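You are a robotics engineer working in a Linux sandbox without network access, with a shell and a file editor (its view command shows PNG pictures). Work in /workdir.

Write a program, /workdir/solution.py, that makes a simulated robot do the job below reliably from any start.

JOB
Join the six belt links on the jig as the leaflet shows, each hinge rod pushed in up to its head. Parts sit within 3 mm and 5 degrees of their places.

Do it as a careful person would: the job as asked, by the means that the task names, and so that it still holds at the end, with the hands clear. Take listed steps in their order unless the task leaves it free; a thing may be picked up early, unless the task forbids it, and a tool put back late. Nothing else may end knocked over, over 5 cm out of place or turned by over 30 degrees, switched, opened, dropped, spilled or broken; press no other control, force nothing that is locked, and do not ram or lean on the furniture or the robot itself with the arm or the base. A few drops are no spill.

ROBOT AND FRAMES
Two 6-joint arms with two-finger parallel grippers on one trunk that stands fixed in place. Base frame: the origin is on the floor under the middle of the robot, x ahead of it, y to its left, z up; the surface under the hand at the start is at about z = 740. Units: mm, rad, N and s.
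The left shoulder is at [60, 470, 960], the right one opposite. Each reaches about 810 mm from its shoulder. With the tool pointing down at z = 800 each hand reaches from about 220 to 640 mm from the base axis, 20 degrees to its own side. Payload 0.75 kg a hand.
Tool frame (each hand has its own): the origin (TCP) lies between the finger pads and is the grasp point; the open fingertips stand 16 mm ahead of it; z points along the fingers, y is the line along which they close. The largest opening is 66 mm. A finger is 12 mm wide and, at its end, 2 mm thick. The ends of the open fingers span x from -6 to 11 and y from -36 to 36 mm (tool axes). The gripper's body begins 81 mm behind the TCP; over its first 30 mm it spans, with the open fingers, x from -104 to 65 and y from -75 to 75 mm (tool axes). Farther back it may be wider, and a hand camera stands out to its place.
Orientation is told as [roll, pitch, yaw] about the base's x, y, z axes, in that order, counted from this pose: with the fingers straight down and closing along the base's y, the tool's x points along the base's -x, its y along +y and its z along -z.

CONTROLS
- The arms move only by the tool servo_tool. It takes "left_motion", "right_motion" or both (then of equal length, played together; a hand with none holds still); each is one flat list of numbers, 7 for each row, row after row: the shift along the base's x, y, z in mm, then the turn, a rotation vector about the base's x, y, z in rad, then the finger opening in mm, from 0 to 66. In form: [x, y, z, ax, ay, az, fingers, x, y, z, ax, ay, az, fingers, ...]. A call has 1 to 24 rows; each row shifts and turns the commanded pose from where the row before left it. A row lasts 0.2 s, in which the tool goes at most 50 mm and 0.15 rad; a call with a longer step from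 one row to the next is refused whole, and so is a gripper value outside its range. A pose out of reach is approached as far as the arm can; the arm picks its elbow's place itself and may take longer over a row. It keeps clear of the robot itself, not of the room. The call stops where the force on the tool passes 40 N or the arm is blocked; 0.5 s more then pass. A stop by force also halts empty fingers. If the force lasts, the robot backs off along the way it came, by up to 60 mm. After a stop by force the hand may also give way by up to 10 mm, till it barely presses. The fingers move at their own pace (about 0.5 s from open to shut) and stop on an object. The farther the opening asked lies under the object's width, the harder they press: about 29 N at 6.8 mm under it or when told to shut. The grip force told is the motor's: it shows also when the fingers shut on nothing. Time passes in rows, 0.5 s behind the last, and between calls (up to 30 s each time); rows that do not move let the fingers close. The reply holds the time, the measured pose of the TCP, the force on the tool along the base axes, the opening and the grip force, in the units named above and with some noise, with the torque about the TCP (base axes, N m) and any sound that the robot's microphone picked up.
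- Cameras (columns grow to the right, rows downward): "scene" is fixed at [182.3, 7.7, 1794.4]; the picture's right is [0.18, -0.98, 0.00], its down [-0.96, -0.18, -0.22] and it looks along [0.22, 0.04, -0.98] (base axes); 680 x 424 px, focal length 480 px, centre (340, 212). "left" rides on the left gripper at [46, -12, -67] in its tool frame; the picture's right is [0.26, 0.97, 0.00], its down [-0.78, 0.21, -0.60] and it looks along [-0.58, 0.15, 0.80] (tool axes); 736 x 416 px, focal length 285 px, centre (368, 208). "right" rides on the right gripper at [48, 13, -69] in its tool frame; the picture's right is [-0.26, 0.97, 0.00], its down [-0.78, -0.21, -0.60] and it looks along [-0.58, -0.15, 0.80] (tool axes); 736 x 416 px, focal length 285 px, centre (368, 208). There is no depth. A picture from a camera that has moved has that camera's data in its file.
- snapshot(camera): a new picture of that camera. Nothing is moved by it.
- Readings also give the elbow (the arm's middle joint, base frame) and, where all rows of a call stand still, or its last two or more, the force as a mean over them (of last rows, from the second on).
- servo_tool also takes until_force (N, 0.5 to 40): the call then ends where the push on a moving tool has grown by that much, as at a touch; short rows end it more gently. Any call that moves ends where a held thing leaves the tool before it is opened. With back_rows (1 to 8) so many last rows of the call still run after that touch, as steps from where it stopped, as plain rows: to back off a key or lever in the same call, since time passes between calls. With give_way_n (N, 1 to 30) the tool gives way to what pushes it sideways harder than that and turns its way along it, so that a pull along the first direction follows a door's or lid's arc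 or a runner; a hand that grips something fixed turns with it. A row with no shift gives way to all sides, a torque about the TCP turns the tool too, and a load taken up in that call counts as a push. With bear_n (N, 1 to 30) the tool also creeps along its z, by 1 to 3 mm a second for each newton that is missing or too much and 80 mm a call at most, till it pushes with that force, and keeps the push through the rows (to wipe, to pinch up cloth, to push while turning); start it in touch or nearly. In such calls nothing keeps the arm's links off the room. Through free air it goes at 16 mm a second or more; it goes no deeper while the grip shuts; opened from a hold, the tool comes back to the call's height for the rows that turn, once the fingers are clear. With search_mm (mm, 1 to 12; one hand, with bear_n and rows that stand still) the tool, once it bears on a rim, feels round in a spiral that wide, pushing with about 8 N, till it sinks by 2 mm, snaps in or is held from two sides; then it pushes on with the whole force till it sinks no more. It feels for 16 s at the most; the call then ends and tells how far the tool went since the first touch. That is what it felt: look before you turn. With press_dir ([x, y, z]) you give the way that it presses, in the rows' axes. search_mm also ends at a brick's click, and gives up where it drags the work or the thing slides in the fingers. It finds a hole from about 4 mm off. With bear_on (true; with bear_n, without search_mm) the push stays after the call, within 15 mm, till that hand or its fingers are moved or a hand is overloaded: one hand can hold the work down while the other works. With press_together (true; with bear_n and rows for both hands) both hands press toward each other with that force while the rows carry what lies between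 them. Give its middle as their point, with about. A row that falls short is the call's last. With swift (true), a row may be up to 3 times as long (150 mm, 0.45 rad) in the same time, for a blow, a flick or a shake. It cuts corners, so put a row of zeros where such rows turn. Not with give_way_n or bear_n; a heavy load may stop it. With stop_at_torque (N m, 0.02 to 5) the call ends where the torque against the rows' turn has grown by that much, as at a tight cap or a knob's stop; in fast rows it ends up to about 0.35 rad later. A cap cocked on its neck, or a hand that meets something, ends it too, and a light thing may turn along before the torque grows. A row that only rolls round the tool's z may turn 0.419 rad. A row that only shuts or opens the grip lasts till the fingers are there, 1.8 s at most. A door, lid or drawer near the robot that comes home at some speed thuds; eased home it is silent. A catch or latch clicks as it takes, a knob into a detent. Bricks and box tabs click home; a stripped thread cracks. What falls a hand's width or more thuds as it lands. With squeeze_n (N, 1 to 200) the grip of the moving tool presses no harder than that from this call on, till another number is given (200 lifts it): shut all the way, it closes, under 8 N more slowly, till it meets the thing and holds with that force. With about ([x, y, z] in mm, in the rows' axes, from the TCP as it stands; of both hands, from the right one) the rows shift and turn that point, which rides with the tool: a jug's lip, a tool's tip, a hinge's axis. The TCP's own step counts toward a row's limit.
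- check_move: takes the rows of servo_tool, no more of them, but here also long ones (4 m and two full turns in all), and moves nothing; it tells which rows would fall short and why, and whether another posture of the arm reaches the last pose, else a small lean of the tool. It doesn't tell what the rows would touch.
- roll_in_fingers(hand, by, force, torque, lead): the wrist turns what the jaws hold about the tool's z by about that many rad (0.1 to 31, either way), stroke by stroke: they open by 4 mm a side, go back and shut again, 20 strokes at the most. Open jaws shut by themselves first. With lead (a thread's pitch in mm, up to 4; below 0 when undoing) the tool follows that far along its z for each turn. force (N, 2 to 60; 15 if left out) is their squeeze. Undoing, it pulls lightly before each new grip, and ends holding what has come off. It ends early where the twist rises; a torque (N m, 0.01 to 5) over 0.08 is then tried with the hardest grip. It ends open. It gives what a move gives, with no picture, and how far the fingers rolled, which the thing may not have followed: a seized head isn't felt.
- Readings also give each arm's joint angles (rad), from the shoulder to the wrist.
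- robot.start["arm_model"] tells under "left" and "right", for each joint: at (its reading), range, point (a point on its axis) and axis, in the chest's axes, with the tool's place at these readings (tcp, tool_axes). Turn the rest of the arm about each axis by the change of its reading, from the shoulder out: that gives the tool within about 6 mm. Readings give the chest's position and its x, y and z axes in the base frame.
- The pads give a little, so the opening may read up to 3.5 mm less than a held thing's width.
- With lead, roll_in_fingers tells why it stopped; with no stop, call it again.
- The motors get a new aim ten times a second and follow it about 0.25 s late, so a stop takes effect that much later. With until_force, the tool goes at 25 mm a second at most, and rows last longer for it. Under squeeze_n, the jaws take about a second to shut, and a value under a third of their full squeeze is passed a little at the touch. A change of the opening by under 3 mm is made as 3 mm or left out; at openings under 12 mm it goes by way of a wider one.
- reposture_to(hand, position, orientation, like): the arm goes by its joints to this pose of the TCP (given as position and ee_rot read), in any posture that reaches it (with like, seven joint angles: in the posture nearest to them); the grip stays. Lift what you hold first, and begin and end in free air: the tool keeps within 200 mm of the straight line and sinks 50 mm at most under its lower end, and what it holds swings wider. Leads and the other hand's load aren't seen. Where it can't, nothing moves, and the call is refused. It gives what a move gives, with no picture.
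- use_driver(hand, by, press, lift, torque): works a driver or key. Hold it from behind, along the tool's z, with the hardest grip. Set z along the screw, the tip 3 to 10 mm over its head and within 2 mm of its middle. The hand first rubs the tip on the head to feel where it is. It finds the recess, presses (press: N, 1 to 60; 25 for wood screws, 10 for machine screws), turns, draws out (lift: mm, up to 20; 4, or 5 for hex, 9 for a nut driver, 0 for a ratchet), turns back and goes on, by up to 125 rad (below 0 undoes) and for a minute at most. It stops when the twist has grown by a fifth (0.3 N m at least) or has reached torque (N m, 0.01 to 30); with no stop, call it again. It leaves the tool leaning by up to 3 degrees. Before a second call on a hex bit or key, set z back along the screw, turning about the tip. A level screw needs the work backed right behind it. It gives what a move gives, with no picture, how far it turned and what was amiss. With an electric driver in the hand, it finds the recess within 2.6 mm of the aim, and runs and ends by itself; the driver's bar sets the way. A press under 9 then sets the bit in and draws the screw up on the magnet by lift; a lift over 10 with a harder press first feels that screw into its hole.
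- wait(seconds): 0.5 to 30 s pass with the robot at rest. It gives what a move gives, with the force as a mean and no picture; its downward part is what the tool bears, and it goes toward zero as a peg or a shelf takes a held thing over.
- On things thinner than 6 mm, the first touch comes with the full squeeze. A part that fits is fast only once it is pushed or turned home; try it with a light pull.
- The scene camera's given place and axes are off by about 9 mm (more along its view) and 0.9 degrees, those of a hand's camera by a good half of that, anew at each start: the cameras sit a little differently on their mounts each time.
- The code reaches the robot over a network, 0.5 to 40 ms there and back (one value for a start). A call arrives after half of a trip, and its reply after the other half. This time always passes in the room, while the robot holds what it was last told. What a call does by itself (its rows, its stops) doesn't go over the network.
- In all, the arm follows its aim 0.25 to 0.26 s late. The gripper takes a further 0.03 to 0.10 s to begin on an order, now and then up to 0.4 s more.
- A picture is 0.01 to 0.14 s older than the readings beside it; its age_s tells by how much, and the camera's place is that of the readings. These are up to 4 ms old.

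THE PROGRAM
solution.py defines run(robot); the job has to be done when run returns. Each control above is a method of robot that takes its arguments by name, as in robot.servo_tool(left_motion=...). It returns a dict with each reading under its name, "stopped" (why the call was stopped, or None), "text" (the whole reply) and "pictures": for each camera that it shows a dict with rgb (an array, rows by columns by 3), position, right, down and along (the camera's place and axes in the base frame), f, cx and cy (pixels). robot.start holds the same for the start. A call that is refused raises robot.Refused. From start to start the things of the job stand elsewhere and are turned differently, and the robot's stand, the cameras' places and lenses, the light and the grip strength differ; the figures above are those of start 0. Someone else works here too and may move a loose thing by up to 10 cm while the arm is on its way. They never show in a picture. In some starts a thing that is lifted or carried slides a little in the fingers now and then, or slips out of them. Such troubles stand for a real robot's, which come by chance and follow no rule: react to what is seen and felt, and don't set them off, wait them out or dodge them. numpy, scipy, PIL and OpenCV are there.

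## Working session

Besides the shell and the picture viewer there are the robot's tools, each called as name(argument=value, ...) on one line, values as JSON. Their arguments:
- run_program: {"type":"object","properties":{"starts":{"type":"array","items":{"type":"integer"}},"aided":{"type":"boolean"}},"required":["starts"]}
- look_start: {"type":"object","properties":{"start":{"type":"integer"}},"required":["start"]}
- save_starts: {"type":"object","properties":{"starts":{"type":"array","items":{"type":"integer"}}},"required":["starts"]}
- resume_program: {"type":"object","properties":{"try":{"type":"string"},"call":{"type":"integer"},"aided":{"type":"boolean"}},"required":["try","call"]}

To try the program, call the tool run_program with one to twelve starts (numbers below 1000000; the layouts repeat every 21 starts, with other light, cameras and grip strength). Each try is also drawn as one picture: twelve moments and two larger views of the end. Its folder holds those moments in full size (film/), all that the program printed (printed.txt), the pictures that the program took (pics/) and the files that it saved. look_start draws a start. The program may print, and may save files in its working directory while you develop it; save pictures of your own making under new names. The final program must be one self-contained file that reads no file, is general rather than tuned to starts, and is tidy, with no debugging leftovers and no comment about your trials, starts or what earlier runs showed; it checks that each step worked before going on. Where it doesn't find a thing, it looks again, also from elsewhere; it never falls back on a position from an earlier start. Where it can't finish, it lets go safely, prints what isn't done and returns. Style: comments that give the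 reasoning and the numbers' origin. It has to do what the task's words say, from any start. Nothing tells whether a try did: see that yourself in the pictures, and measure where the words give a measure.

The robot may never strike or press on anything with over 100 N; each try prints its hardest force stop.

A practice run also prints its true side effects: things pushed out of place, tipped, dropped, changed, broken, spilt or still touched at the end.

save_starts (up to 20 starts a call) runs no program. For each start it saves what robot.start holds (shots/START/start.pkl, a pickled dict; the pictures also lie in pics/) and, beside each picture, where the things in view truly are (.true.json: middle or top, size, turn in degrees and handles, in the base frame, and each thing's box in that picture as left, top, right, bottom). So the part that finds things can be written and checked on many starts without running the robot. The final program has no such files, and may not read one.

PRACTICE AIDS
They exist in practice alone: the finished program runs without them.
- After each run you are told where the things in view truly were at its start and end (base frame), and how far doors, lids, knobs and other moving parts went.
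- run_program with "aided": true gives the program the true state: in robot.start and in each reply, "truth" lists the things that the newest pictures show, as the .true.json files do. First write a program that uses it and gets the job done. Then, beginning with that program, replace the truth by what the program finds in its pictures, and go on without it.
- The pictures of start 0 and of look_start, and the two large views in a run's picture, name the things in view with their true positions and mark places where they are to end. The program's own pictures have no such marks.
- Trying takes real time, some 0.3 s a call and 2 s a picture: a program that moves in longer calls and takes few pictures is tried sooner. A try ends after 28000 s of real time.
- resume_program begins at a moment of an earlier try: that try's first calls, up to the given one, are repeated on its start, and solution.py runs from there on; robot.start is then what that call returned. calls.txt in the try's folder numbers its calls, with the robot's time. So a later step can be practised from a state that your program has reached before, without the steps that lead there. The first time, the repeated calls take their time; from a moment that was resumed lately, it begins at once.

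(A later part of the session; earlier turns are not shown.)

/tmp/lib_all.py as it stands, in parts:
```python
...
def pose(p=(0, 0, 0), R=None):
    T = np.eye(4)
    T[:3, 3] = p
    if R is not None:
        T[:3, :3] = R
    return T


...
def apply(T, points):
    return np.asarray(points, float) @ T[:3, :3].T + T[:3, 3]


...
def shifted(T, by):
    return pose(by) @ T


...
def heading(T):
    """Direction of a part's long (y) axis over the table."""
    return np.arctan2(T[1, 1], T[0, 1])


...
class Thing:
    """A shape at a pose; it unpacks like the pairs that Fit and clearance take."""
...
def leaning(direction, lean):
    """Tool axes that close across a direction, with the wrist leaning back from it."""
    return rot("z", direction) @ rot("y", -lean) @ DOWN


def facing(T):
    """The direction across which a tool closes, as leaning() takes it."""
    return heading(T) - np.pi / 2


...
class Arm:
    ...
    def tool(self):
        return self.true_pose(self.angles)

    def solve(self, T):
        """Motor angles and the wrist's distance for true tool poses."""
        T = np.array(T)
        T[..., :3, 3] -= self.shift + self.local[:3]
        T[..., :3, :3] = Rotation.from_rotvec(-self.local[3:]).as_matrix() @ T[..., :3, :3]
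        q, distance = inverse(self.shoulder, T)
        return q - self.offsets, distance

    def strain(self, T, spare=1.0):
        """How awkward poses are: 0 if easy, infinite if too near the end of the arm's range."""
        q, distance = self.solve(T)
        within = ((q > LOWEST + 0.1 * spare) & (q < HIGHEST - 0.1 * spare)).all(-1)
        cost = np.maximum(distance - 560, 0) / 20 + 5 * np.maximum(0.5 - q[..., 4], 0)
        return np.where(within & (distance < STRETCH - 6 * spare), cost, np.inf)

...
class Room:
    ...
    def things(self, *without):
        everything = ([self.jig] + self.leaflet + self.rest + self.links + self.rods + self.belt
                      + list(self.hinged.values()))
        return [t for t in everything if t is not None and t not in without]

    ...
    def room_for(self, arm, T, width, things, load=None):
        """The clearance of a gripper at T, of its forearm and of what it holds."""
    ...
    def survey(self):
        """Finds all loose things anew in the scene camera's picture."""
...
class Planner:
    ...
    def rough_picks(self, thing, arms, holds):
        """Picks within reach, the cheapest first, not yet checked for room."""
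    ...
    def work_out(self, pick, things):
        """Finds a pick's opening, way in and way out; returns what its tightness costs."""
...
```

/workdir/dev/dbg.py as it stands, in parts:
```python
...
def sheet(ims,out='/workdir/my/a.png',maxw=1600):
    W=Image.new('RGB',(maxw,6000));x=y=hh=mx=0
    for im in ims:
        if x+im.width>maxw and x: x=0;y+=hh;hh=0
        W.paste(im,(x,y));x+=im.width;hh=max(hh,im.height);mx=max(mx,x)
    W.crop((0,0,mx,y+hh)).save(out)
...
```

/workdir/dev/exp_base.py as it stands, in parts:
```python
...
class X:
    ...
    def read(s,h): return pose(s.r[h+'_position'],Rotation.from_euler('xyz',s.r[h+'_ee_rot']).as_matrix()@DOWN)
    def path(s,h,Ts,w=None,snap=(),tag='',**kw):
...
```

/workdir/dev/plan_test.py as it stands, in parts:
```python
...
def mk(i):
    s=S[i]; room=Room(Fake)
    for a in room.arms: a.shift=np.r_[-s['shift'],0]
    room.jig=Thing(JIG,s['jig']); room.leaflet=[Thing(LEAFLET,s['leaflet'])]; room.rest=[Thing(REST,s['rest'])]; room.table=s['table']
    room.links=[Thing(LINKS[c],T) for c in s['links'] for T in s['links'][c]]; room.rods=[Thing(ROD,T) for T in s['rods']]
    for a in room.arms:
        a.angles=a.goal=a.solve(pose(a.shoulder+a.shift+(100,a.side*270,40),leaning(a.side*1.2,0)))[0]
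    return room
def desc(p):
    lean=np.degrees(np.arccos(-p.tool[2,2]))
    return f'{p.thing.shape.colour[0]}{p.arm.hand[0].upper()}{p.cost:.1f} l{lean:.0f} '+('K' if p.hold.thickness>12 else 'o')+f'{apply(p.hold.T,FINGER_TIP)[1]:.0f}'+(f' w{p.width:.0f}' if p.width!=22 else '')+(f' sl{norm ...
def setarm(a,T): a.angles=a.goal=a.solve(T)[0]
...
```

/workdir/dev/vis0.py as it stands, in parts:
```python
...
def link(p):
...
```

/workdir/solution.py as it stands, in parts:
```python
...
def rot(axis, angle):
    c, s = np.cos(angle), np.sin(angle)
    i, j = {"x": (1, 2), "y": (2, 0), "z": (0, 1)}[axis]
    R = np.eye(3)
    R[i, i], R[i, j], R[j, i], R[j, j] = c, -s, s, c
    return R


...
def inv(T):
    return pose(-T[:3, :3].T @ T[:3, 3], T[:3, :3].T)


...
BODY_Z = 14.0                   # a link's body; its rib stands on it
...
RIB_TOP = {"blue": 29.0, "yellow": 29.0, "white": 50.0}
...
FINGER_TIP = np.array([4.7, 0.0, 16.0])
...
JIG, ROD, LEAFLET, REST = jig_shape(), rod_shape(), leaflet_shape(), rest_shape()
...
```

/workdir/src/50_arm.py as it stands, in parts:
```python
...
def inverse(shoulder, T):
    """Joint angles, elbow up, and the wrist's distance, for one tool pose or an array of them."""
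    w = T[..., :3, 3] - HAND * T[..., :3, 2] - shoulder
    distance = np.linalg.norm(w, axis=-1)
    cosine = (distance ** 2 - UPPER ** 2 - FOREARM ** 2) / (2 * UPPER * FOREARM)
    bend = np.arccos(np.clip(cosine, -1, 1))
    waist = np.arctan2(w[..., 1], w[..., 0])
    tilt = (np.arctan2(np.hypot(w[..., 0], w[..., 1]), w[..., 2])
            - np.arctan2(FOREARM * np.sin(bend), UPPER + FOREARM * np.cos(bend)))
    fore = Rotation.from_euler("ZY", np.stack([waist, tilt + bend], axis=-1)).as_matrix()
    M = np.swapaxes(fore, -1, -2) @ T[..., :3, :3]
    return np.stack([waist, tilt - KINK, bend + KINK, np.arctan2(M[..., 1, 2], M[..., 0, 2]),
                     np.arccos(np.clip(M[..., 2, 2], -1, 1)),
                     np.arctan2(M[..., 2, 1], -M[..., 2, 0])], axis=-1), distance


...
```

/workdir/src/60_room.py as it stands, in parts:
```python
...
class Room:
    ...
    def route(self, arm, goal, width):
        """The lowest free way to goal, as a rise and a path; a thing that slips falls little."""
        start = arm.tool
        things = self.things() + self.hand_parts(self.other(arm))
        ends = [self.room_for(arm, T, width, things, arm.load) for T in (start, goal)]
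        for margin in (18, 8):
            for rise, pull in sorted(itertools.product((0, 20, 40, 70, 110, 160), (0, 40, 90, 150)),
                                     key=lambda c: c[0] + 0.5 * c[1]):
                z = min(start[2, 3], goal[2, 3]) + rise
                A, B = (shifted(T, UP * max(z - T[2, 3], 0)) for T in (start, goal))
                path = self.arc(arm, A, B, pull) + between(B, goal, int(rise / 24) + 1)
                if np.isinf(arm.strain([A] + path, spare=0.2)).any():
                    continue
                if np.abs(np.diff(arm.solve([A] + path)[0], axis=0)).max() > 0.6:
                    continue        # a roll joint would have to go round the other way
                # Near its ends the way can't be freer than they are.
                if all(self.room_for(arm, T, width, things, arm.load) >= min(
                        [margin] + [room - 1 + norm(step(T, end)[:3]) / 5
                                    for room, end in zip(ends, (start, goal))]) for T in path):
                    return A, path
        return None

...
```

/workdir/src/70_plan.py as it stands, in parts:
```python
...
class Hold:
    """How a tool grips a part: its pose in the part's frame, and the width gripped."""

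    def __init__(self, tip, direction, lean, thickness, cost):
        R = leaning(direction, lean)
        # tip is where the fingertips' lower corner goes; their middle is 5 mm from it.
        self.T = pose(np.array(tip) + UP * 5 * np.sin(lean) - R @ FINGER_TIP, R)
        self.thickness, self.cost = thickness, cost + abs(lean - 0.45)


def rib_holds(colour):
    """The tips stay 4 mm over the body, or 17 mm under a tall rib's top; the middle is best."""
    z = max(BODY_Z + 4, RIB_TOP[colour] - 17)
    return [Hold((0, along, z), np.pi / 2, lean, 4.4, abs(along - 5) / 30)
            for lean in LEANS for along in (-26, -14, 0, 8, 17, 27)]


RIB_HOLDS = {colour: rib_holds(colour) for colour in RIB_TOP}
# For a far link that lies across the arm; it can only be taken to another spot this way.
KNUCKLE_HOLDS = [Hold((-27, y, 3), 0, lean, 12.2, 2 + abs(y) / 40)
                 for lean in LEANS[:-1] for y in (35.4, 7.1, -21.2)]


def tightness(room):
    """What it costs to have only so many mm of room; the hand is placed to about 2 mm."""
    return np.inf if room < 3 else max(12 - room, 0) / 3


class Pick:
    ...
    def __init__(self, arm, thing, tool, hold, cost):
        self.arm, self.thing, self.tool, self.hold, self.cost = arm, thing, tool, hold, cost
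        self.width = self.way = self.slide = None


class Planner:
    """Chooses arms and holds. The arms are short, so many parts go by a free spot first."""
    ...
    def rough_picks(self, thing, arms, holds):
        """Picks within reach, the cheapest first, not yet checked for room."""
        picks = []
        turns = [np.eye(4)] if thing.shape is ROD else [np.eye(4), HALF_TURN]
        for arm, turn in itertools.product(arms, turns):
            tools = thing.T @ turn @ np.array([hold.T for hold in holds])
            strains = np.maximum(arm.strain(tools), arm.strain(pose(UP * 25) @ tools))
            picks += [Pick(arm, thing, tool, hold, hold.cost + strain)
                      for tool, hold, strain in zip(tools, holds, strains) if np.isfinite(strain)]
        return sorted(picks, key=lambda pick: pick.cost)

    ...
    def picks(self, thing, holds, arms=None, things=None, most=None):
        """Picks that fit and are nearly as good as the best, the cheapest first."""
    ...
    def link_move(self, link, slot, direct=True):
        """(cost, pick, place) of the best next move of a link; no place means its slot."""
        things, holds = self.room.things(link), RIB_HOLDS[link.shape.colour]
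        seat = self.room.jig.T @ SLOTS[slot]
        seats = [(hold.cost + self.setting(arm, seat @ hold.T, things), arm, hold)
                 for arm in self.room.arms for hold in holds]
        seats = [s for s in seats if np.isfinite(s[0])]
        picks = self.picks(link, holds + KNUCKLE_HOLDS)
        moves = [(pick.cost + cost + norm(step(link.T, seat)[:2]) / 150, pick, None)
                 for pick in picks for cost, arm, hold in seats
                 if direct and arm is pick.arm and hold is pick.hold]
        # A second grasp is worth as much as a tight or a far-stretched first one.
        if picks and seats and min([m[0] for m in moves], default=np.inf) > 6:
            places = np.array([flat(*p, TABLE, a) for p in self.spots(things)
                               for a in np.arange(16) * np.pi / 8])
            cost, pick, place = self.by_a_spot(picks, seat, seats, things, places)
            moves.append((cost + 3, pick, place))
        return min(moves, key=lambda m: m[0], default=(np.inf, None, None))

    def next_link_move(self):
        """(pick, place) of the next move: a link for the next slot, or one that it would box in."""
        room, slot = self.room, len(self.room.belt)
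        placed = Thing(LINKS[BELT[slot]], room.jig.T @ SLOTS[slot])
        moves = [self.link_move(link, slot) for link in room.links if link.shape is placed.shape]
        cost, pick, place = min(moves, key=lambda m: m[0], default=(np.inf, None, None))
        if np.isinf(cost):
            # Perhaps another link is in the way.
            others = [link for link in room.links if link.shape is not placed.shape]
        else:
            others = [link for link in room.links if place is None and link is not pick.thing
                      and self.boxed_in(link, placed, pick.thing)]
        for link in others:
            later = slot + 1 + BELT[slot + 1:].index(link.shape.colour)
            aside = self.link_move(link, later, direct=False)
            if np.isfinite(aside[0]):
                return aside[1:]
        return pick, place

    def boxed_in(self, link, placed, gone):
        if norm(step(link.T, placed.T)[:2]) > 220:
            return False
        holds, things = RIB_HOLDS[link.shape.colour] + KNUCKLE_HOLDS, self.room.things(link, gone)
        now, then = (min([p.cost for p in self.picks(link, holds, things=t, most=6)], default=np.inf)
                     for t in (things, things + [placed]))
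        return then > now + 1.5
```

```bash
cd /workdir; python - <<'E'
s=open('src/50_arm.py').read()
s=s.replace('''    fore = Rotation.from_euler("ZY", np.stack([waist, tilt + bend], axis=-1)).as_matrix()
    M = np.swapaxes(fore, -1, -2) @ T[..., :3, :3]
''','''    fore = Rotation.from_euler("ZY", np.c_[np.ravel(waist), np.ravel(tilt + bend)]).inv()
    M = fore.as_matrix().reshape(np.shape(waist) + (3, 3)) @ T[..., :3, :3]
''')
open('src/50_arm.py','w').write(s)
E
export OMP_NUM_THREADS=1 OPENBLAS_NUM_THREADS=1
(timeout 550 python dev/plan_test.py 0 1 2 3 4 5 6 7 8 9 > /tmp/p1.txt 2>&1 &) ; timeout 550 python dev/plan_test.py 10 11 12 13 14 15 16 17 18 19 > /tmp/p2.txt 2>&1; sleep 5; cat /tmp/p1.txt /tmp/p2.txt
```

```text
0: | bL0.1 l28 o8 h90 | wL5.2 l20 o-14 w12 sl32 h40 >[108, 135] | wL0.1 l28 o8 h130 | bL0.2 l20 o8 h90 | yL0.1 l28 o8 h130 | wL0.5 l46 o0 h130 | bL0.2 l20 o8 h130 >[-108, -9] | bR0.2 l20 o8 h90 24s
1: | wL1.4 l35 o17 w12 sl20 h40 >[108, 114] | bL0.1 l28 o8 h90 | wL0.8 l28 o8 w12 sl20 h90 | bR3.6 l28 o8 sl20 h40 >[108, -102] | bR0.3 l35 o8 h90 | yL0.1 l28 o8 h60 >[-132, 138] | yR0.1 l28 o8 h90 | wL1.4 l28 o8 h130 >[-108, -6] | wR0.1 l28 o8 h90 | bL0.1 l28 o8 h40 >[-108, 66] | bR0.1 l28 o8 h90 37s
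2: | bL0.4 l10 o8 h90 | bL5.2 l28 K7 h90 >[-111, 67] | wL0.1 l28 o8 h130 | bL0.1 l28 o8 h130 | yL0.2 l28 o0 h130 | wL0.5 l46 o0 h130 | bR2.8 l20 o-26 w12 sl32 h90 37s
3: | bL0.3 l35 o8 h90 | wL0.4 l41 o8 h130 | bL0.5 l46 o0 h130 | yL0.1 l28 o8 h60 >[-108, -16] | yR0.2 l28 o0 h130 | wL0.3 l35 o8 h130 >[-108, -16] | wR0.1 l28 o8 h90 | bR2.1 l20 o-14 h90 20s
4: | bL0.1 l28 o8 h90 | wL0.1 l28 o8 h90 | bL0.1 l28 o8 h130 | yL0.1 l28 o8 h130 | wL0.3 l35 o8 h130 | bL0.2 l20 o8 h130 >[-112, -13] | bR0.2 l20 o8 h90 19s
5: | bL0.1 l28 o8 h90 | wL0.1 l28 o8 h130 | bR0.2 l28 o0 h40 >[-120, -64] | bL0.3 l35 o0 h90 | yL0.5 l46 o0 h180 | wL0.1 l28 o8 h40 >[-120, 32] | wR0.9 l46 o0 h130 | bL5.5 l35 K7 h130 >[-120, -64] | bR0.4 l41 o0 h130 32s
6: | wL1.4 l28 o0 w12 sl20 h40 >[85, 146] | bL0.2 l20 o8 h90 | wL0.1 l28 o8 w12 h130 | bL0.3 l35 o8 h130 | yL0.1 l28 o8 h130 | wL0.1 l28 o8 h130 | bL5.3 l20 K7 h40 >[133, 218] | bL0.5 l46 o8 h130 67s
7: | bL0.4 l41 o8 h90 | wR0.6 l41 o0 h90 | bR0.2 l28 o0 h90 | yR1.8 l46 o-26 h130 | wL6.8 l35 K35 h130 >[-107, 24] | wR0.1 l28 o8 h90 | bL0.1 l28 o8 h40 >[-107, 96] | bR0.1 l28 o8 h90 25s
10: | bL1.0 l20 o8 h90 | wL0.1 l28 o8 h130 | bL3.8 l20 o17 w12 sl20 h40 >[-101, -6] | bL0.2 l28 o0 h90 | yL0.5 l46 o0 h130 | wR0.5 l46 o0 h130 | bL0.1 l28 o8 h130 >[-125, 18] | bR0.5 l46 o8 h90 27s
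11: | bL0.5 l20 o8 sl10 h90 | wL0.1 l28 o8 h90 | bL0.1 l28 o8 h130 | yL0.1 l28 o8 h130 | wL0.3 l35 o8 h130 | bL0.5 l46 o0 h130 18s
12: | bL0.2 l20 o8 h90 | wL0.1 l28 o8 h130 | bL0.1 l28 o8 h130 | yL0.1 l28 o8 h130 | wR1.5 l28 o0 w12 sl32 h90 | bL0.2 l20 o8 h40 >[-100, 5] | bR0.3 l28 o0 h90 31s
13: | bL0.1 l28 o8 h90 | wL0.1 l28 o8 h130 | bL0.5 l46 o8 h130 | yL0.4 l10 o8 h40 >[-134, 187] | yR0.3 l35 o0 h130 | wR2.2 l28 o0 w12 sl32 h90 | bL0.3 l20 o8 h40 >[-110, 67] | bR0.1 l28 o8 h90 30s
14: | bL0.1 l28 o8 h90 | wL0.1 l28 o8 h130 | bL0.5 l46 o8 h180 | yL0.1 l28 o8 h130 | wL0.3 l35 o0 h130 | bL0.6 l0 o8 h40 >[-109, 1] | bR0.3 l20 o0 h90 18s
15: | bL0.1 l28 o8 h90 | wL0.1 l28 o8 h130 | bL0.4 l41 o8 h130 | yL0.5 l46 o0 h130 | wL0.2 l20 o8 h40 >[-113, 82] | wR0.3 l35 o8 h90 | bL0.1 l28 o8 h130 >[-113, 34] | bR0.1 l28 o8 h90 22s
16: | bL0.7 l20 o0 w12 h90 | wL0.4 l41 o8 h90 | bL1.5 l35 o-14 h130 | yL0.1 l28 o8 h40 >[-124, 136] | yR0.3 l35 o8 h90 | bL5.3 l20 K7 h130 >[-100, 40] | bR0.1 l28 o8 h40 >[-100, 40] | bR0.1 l28 o8 h40 >[-100, 40] | bR0.1 l28 o8 h40 >[-100, 40] | bR0.1 l28 o8 h40 >[-100, 40] | bR0.1 l28 o8 h40 >[-100, 40] | bR0.1 l28 o8 h40 >[-100, 40] | bR0.1 l28 o8 h40 >[-100, 40] | bR0.1 l28 o8 h40 >[-100, 40] 54s
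17: | bL0.1 l28 o8 h90 | wL0.1 l28 o8 w12 h130 | bL0.2 l20 o8 h130 | yL0.1 l28 o8 h130 | wL0.1 l28 o8 h130 | bL0.9 l28 o8 h130 15s
18: | bL0.1 l28 o8 h90 | wL0.6 l28 o8 h130 | bL0.9 l28 o0 sl20 h90 | yL0.5 l46 o0 h130 | wL0.2 l20 o8 h130 >[-112, 37] | wR0.2 l28 o0 h90 | bL0.7 l35 o0 h130 >[-112, -11] | bR0.1 l28 o8 h90 20s
19: | bL0.1 l28 o8 h90 | wL0.1 l28 o8 h130 | bL0.1 l28 o8 h90 | yL0.5 l46 o8 h130 | wL1.8 l46 o-26 h130 | bL0.1 l28 o8 NOWAY2 >[-98, 48] | bR0.5 l28 o8 sl10 h90 22s
```

View /workdir/start0/pics/000_scene.png

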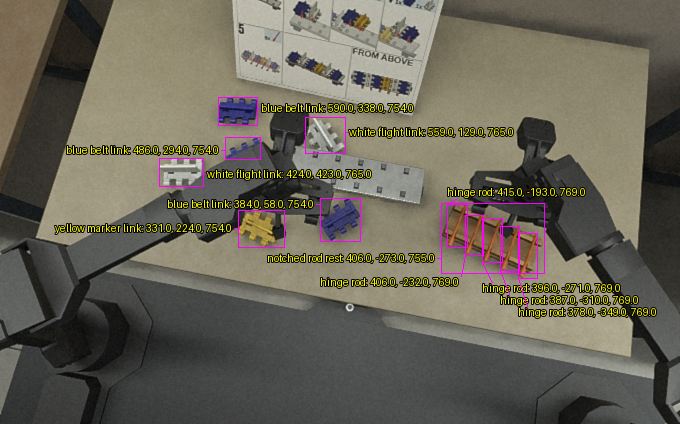

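```bash
cd /workdir; cat /tmp/p1.txt | tail -2; python - <<'E'
import sys; sys.path.insert(0,'dev')
from plan_test import *
for i in (16,19):
    room=mk(i); print(i,'jig',room.jig.T[:3,3],np.degrees(heading(room.jig.T)),'shift',room.arms[0].shift,'leaf',room.leaflet[0].T[:3,3],np.degrees(heading(room.leaflet[0].T)))
    for l in room.links: print(l.shape.colour,l.T[:3,3],np.degrees(heading(l.T)).round(), apply(inv(room.jig.T),l.T[:3,3]), apply(inv(room.leaflet[0].T),l.T[:3,3]))
from PIL import Image
ims=[]
for i in (16,19):
    L=survey(i); 
    for r in L[::-1]:
        if 'pictures' in r and 'scene' in r['pictures']: ims.append(Image.fromarray(r['pictures']['scene']['rgb'])); break
sheet(ims)
E
```

```text
6: | wL1.4 l28 o0 w12 sl20 h40 >[85, 146] | bL0.2 l20 o8 h90 | wL0.1 l28 o8 w12 h130 | bL0.3 l35 o8 h130 | yL0.1 l28 o8 h130 | wL0.1 l28 o8 h130 | bL5.3 l20 K7 h40 >[133, 218] | bL0.5 l46 o8 h130 67s
7: | bL0.4 l41 o8 h90 | wR0.6 l41 o0 h90 | bR0.2 l28 o0 h90 | yR1.8 l46 o-26 h130 | wL6.8 l35 K35 h130 >[-107, 24] | wR0.1 l28 o8 h90 | bL0.1 l28 o8 h40 >[-107, 96] | bR0.1 l28 o8 h90 25s
16 jig [511.73 -48.08 790.  ] 0.7960013532774437 shift [-18.63 -12.53   0.  ] leaf [ 712. -126.  740.] 9.000000000000004
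blue [433.01  22.85 740.  ] 92.0 [-72.02 -77.73 -50.  ] [-190.66 -252.27   -0.  ]
blue [606.22 162.08 740.  ] 60.0 [-208.83   97.4   -50.  ] [-301.08  -59.41   -0.  ]
blue [622.39 270.65 740.  ] -2.0 [-317.16  115.07  -50.  ] [-405.79  -26.46   -0.  ]
yellow [319.07 376.73 740.  ] 105.0 [-427.44 -186.74  -50.  ] [-558.   -309.44   -0.  ]
white [376.13 -85.51 740.  ] 77.0 [  35.54 -136.11  -50.  ] [ -92.53 -325.4    -0.  ]
white [592.66  40.86 740.  ] 52.0 [-87.81  82.16 -50.  ] [-183.48  -91.76   -0.  ]
19 jig [461.86  15.58 790.  ] 0.8206617530033294 shift [-21.69   2.35   0.  ] leaf [640. -48. 740.] 3.508354649267438e-15
blue [350.86 214.76 740.  ] 96.0 [-200.74 -108.13  -50.  ] [-262.76 -289.14   -0.  ]
blue [621.14 370.96 740.  ] 10.0 [-353.06  164.35  -50.  ] [-418.96  -18.86   -0.  ]
blue [316.42  27.92 740.  ] 84.0 [ -14.41 -145.24  -50.  ] [ -75.92 -323.58   -0.  ]
yellow [306.69 522.74 740.  ] 152.0 [-509.32 -147.89  -50.  ] [-570.74 -333.31   -0.  ]
white [594.41 272.99 740.  ] 87.0 [-255.48  136.23  -50.  ] [-320.99  -45.59   -0.  ]
white [412.21 357.77 740.  ] 23.0 [-342.86  -44.74  -50.  ] [-405.77 -227.79   -0.  ]
```

View /workdir/my/a.png

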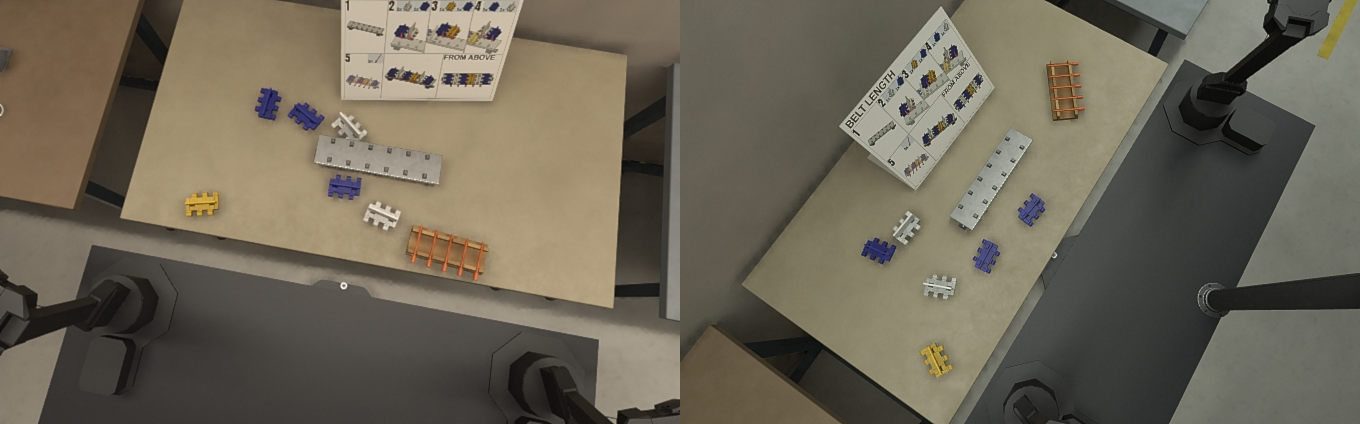

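```bash
cd /workdir; cat /tmp/p1.txt | tail -2; python - <<'E'
s=open('src/70_plan.py').read()
s=s.replace('''    z = max(BODY_Z + 4, RIB_TOP[colour] - 17)
    return [Hold((0, along, z), np.pi / 2, lean, 4.4, abs(along - 5) / 30)
            for lean in LEANS for along in (-26, -14, 0, 8, 17, 27)]
''','''    z = max(BODY_Z + 4, RIB_TOP[colour] - 17)
    holds = [Hold((0, along, z), np.pi / 2, lean, 4.4, abs(along - 5) / 30)
             for lean in LEANS for along in (-26, -14, 0, 8, 17, 27)]
    # The rib's near corner, for a link at the end of the arm's reach.
    return holds + [Hold((0, -28, RIB_TOP[colour] - 10), np.pi / 2, lean, 4.4, 3)
                    for lean in LEANS[3:]]
''')
s=s.replace('''            others = [link for link in room.links if link.shape is not placed.shape]
''','''            others = [link for link in room.links if any(
                self.picks(wanted, holds_of(wanted), things=room.things(wanted, link), most=1)
                for wanted in room.links if wanted.shape is placed.shape is not link.shape)]
''')
s=s.replace('''        picks = self.picks(link, holds + KNUCKLE_HOLDS)
''','''        picks = self.picks(link, holds_of(link))
''')
s=s.replace('''        holds, things = RIB_HOLDS[link.shape.colour] + KNUCKLE_HOLDS, self.room.things(link, gone)
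''','''        holds, things = holds_of(link), self.room.things(link, gone)
''')
s=s.replace('''def tightness(room):''','''def holds_of(link):
    return RIB_HOLDS[link.shape.colour] + KNUCKLE_HOLDS


def tightness(room):''')
open('src/70_plan.py','w').write(s)
E
export OMP_NUM_THREADS=1 OPENBLAS_NUM_THREADS=1
python - <<'E'
import sys; sys.path.insert(0,'dev')
from plan_test import *
room=mk(19); P=Planner(room)
for n in range(5):
    p,place=P.next_link_move(); room.links.remove(p.thing); p.thing.T=room.jig.T@SLOTS[n]; room.belt.append(p.thing)
p,place=P.next_link_move(); a=p.arm
room.links.remove(p.thing); setarm(a,shifted(p.tool,p.slide+20*UP)); a.load=Thing(p.thing.shape,inv(p.hold.T))
G=shifted(place@p.hold.T,40*UP)
print(a.angles,a.solve(G)); print(p.thing.T[:3,3],place[:3,3],np.degrees(facing(a.tool)),np.degrees(facing(G)))
for rise,pull in ((110,0),(110,90),(110,150)):
    z=a.tool[2,3]+rise; A,B=(shifted(T,UP*(z-T[2,3])) for T in (a.tool,G)); path=room.arc(a,A,B,pull)
    q,d=a.solve(path); print(np.c_[q,d,a.strain(path,0.2),[room.room_for(a,T,5,room.things(),a.load) for T in path]][::2])
E
timeout 500 python dev/plan_test.py 16
```

```text
8: | bL0.1 l28 o8 h90 | wL0.1 l28 o8 h130 | bL0.1 l28 o8 h90 | yL1.0 l41 o8 h180 | wL0.1 l28 o8 h40 >[-116, 91] | wR0.1 l28 o8 h130 | bL0.1 l28 o8 h40 >[-116, 91] | bR0.1 l28 o8 h90 24s
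9: | bL0.2 l20 o8 h90 | wL0.1 l28 o8 h90 | bL0.1 l28 o8 h130 | yL0.1 l28 o8 h130 | wL0.1 l28 o8 h130 | bL0.1 l28 o8 h130 15s
[-0.23  0.78  1.35  0.34  0.59 -0.66] (array([-1.06,  0.85,  1.14,  0.48,  1.33, -2.01]), np.float64(540.5618255588292))
[621.14 370.96 740.  ] [364.  64. 740.] 10.210341461196268 45.0
[[ -0.27   0.62   1.25   0.28   0.85  -0.61 524.54   0.    40.  ]
 [ -0.33   0.63   1.23   0.34   0.9   -0.74 526.94   0.    40.  ]
 [ -0.4    0.64   1.21   0.38   0.94  -0.87 529.34   0.    40.  ]
 [ -0.46   0.65   1.2    0.42   0.99  -0.99 531.74   0.    40.  ]
 [ -0.53   0.65   1.18   0.45   1.04  -1.11 534.14   0.    40.  ]
 [ -0.6    0.66   1.16   0.47   1.1   -1.21 536.55   0.    40.  ]
 [ -0.66   0.67   1.15   0.49   1.16  -1.32 538.95   0.    40.  ]
 [ -0.73   0.68   1.13   0.5    1.22  -1.42 541.35   0.    30.  ]
 [ -0.8    0.69   1.11   0.5    1.28  -1.52 543.76   0.    30.  ]
 [ -0.86   0.7    1.09   0.5    1.34  -1.62 546.16   0.    30.  ]
 [ -0.93   0.71   1.07   0.5    1.4   -1.72 548.57   0.    30.  ]
 [ -1.     0.72   1.06   0.48   1.46  -1.81 550.97   0.    30.  ]
 [ -1.06   0.73   1.04   0.47   1.52  -1.91 553.38   0.    30.  ]]
[[ -0.27   0.51   1.43   0.31   0.78  -0.64 493.62   0.    40.  ]
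 [ -0.33   0.45   1.54   0.38   0.77  -0.81 474.01   0.    40.  ]
 [ -0.4    0.41   1.6    0.44   0.79  -0.96 462.5    0.    40.  ]
 [ -0.46   0.39   1.64   0.48   0.83  -1.09 455.25   0.    40.  ]
 [ -0.53   0.38   1.66   0.52   0.87  -1.22 451.26   0.    40.  ]
 [ -0.6    0.37   1.66   0.54   0.92  -1.33 450.18   0.    40.  ]
 [ -0.66   0.38   1.66   0.55   0.97  -1.44 451.87   0.    40.  ]
 [ -0.73   0.39   1.63   0.55   1.03  -1.54 456.31   0.    40.  ]
 [ -0.8    0.41   1.6    0.54   1.1   -1.63 463.58   0.    40.  ]
 [ -0.86   0.45   1.54   0.53   1.17  -1.72 473.91   0.    40.  ]
 [ -0.93   0.49   1.47   0.52   1.25  -1.8  487.89   0.    30.  ]
 [ -1.     0.56   1.35   0.5    1.35  -1.87 507.32   0.    30.  ]
 [ -1.06   0.73   1.04   0.47   1.52  -1.91 553.38   0.    30.  ]]
[[ -0.27   0.44   1.55   0.32   0.73  -0.66 473.08   0.    40.  ]
 [ -0.33   0.34   1.72   0.41   0.71  -0.84 438.95   0.    40.  ]
 [ -0.4    0.28   1.82   0.47   0.72  -1.01 418.34   0.    40.  ]
 [ -0.46   0.24   1.88   0.52   0.75  -1.15 404.78   0.    40.  ]
 [ -0.53   0.21   1.91   0.56   0.79  -1.28 396.65   0.    40.  ]
 [ -0.6    0.2    1.93   0.58   0.84  -1.4  393.31   0.    40.  ]
 [ -0.66   0.21   1.92   0.58   0.89  -1.5  394.53   0.    40.  ]
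 [ -0.73   0.22   1.9    0.58   0.95  -1.6  400.27   0.    40.  ]
 [ -0.8    0.25   1.85   0.57   1.02  -1.69 410.68   0.    40.  ]
 [ -0.86   0.3    1.78   0.55   1.1   -1.77 426.16   0.    40.  ]
 [ -0.93   0.36   1.68   0.53   1.18  -1.84 447.71   0.    40.  ]
 [ -1.     0.46   1.52   0.5    1.29  -1.91 478.35   0.    40.  ]
 [ -1.06   0.73   1.04   0.47   1.52  -1.91 553.38   0.    30.  ]]
16: | bL0.7 l20 o0 w12 h90 | wL0.4 l41 o8 h90 | bL1.5 l35 o-14 h130 | yL0.1 l28 o8 h40 >[-124, 136] | yR0.3 l35 o8 h90 STUCK 25s
```

```bash
cd /workdir; sed -i 's/for margin in (18, 8):/for margin in (18, 8, 3):/' src/60_room.py
export OMP_NUM_THREADS=1 OPENBLAS_NUM_THREADS=1
python - <<'E'
import sys; sys.path.insert(0,'dev')
from plan_test import *
room=mk(16); P=Planner(room)
l=room.links[-1]; things=room.things(l)
for p in P.rough_picks(l,room.arms,holds_of(l)):
    c=P.work_out(p,things)
    rr={ (t.shape.colour or [k for k,v in dict(jig=JIG,leaf=LEAFLET,rest=REST).items() if v is t.shape][0]):round(room.room_for(p.arm,p.tool,p.hold.thickness+8,[t]),1) for t in things if room.room_for(p.arm,p.tool,p.hold.thickness+8,[t])<min(10,room.room_for(p.arm,p.tool,12,[]))}
    print(p.arm.hand,round(p.cost,1),c,np.degrees(np.arccos(-p.tool[2,2])).round(),apply(p.hold.T,FINGER_TIP),p.width,rr)
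print()
for h in holds_of(l)[42:46]:
  for turn in (np.eye(4),HALF_TURN):
    print(room.arms[1].solve(l.T@turn@h.T))
E
```

```text
left 2.6 inf 28.0 [-27.     7.1    5.35] 22.0 {'jig': np.float64(-6.0), 'leaf': np.float64(3.0), 'rest': np.float64(3.0), 'blue': np.float64(3.0), 'yellow': np.float64(3.0), 'white': np.float64(3.0), 'orange': np.float64(3.0)}
left 2.6 inf 35.0 [-27.     7.1    5.87] 22.0 {'jig': np.float64(-4.8), 'leaf': np.float64(3.1), 'rest': np.float64(3.1), 'blue': np.float64(3.1), 'yellow': np.float64(3.1), 'white': np.float64(3.1), 'orange': np.float64(3.1)}
left 2.9 inf 28.0 [-27.   -21.2    5.35] 22.0 {'jig': np.float64(-6.0), 'leaf': np.float64(3.0), 'rest': np.float64(3.0), 'blue': np.float64(3.0), 'yellow': np.float64(3.0), 'white': np.float64(3.0), 'orange': np.float64(3.0)}
left 3.0 inf 35.0 [-27.   -21.2    5.87] 22.0 {'jig': np.float64(-4.8), 'leaf': np.float64(3.1), 'rest': np.float64(3.1), 'blue': np.float64(3.1), 'yellow': np.float64(3.1), 'white': np.float64(3.1), 'orange': np.float64(3.1)}
left 3.3 inf 35.0 [-27.    35.4    5.87] 22.0 {'jig': np.float64(-4.6), 'leaf': np.float64(3.1), 'rest': np.float64(3.1), 'blue': np.float64(3.1), 'yellow': np.float64(3.1), 'white': np.float64(3.1), 'orange': np.float64(3.1)}
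left 3.4 inf 28.0 [-27.    35.4    5.35] 22.0 {'jig': np.float64(-5.8), 'leaf': np.float64(3.0), 'rest': np.float64(3.0), 'blue': np.float64(3.0), 'yellow': np.float64(3.0), 'white': np.float64(3.0), 'orange': np.float64(3.0)}

(array([ 0.73,  1.35,  0.2 ,  0.09,  1.11, -0.19]), np.float64(636.6158196843008))
(array([ 0.78,  1.36,  0.2 , -0.06,  2.07,  3.  ]), np.float64(884.3043076820688))
(array([ 0.73,  1.37,  0.2 ,  0.12,  0.97, -0.21]), np.float64(614.0168139331698))
(array([ 0.78,  1.37,  0.2 , -0.08,  2.18,  3.  ]), np.float64(906.7777053954172))
(array([ 0.72,  1.21,  0.55,  0.19,  0.67, -0.28]), np.float64(596.296828726332))
(array([ 0.78,  1.39,  0.2 , -0.1 ,  2.27,  2.99]), np.float64(924.8135850772504))
(array([ 0.72,  1.14,  0.75,  0.29,  0.47, -0.39]), np.float64(582.9551586291375))
(array([ 0.79,  1.4 ,  0.2 , -0.11,  2.34,  2.98]), np.float64(938.8797144240564))
```

```bash
cd /workdir; python - <<'E'
s=open('src/70_plan.py').read()
s=s.replace('''    def __init__(self, tip, direction, lean, thickness, cost):
        R = leaning(direction, lean)
        # tip is where the fingertips' lower corner goes; their middle is 5 mm from it.
        self.T = pose(np.array(tip) + UP * 5 * np.sin(lean) - R @ FINGER_TIP, R)
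        self.thickness, self.cost = thickness, cost + abs(lean - 0.45)
''','''    def __init__(self, tip, direction, lean, thickness, cost, roll=0.0):
        R = leaning(direction, lean)
        # tip is where the fingertips' lower corner goes; their middle is 5 mm from it.
        self.T = pose(np.array(tip) + UP * 5 * np.sin(lean) - R @ FINGER_TIP, R)
        # A tool may come in rolled about its x; the part then tilts to it as the fingers shut.
        self.before = self.T @ pose((0, 0, 11), rot("x", roll)) @ pose((0, 0, -11))
        self.thickness, self.cost = thickness, cost + abs(lean - 0.45)
''')
s=s.replace('''    holds = [Hold((0, along, z), np.pi / 2, lean, 4.4, abs(along - 5) / 30)
             for lean in LEANS for along in (-26, -14, 0, 8, 17, 27)]
    # The rib's near corner, for a link at the end of the arm's reach.
    return holds + [Hold((0, -28, RIB_TOP[colour] - 10), np.pi / 2, lean, 4.4, 3)
                    for lean in LEANS[3:]]
''','''    return [Hold((0, along, z), np.pi / 2, lean, 4.4, abs(along - 5) / 30)
            for lean in LEANS for along in (-26, -14, 0, 8, 17, 27)]
''')
s=s.replace('''# For a far link that lies across the arm; it can only be taken to another spot this way.
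KNUCKLE_HOLDS = [Hold((-27, y, 3), 0, lean, 12.2, 2 + abs(y) / 40)
                 for lean in LEANS[:-1] for y in (35.4, 7.1, -21.2)]


def holds_of(link):
    return RIB_HOLDS[link.shape.colour] + KNUCKLE_HOLDS
''','''# For a far link that lies across the arm; it is only taken to another spot in these ways.
KNUCKLE_HOLDS = [Hold((-27, y, 3), 0, lean, 12.2, 2 + abs(y) / 40)
                 for lean in LEANS[:-1] for y in (35.4, 7.1, -21.2)]
TILTING_HOLDS = [Hold((0, y, RIB_TOP["white"] - 15), np.pi / 2, 0.1, 4.4, 2 + 4 * abs(roll), roll)
                 for roll in (-0.6, -0.5, -0.35, 0.35, 0.5, 0.6) for y in (-15, 0, 15)]


def holds_of(link):
    colour = link.shape.colour
    return RIB_HOLDS[colour] + KNUCKLE_HOLDS + (TILTING_HOLDS if colour == "white" else [])
''')
s=s.replace("tools = thing.T @ turn @ np.array([hold.T for hold in holds])","tools = thing.T @ turn @ np.array([hold.before for hold in holds])")
open('src/70_plan.py','w').write(s)
E
export OMP_NUM_THREADS=1 OPENBLAS_NUM_THREADS=1
sed -i "s/('K' if p.hold.thickness>12 else 'o')/('K' if p.hold.thickness>12 else 'T' if p.hold in TILTING_HOLDS else 'o')/" dev/plan_test.py
(timeout 500 python dev/plan_test.py 19 7 &); timeout 500 python dev/plan_test.py 16; sleep 10
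```

```text
19: | bL0.1 l28 o8 h90 | wL0.1 l28 o8 h130 | bL0.1 l28 o8 h90 | yL0.5 l46 o8 h130 | wL1.8 l46 o-26 h130 | bL0.1 l28 o8 h40 >[-98, 48] | bR0.5 l28 o8 sl10 h90 22s
16: | wL7.4 l35 T-15 w12 h95 >[-100, 184] | bL0.7 l20 o0 w12 h90 | wL0.4 l41 o8 h130 | bL1.5 l35 o-14 h130 | yL0.1 l28 o8 h40 >[-124, 136] | yR0.3 l35 o8 h130 | wR0.3 l28 o8 h90 | bL5.3 l20 K7 h130 >[-100, 40] | bR0.1 l28 o8 h90 41s
7: | bL0.4 l41 o8 h90 | wR0.6 l41 o0 h90 | bR0.2 l28 o0 h90 | yR1.8 l46 o-26 h130 | wL6.8 l35 K35 h130 >[-107, 24] | wR0.1 l28 o8 h90 | bL0.1 l28 o8 h40 >[-107, 96] | bR0.1 l28 o8 h90 24s
```

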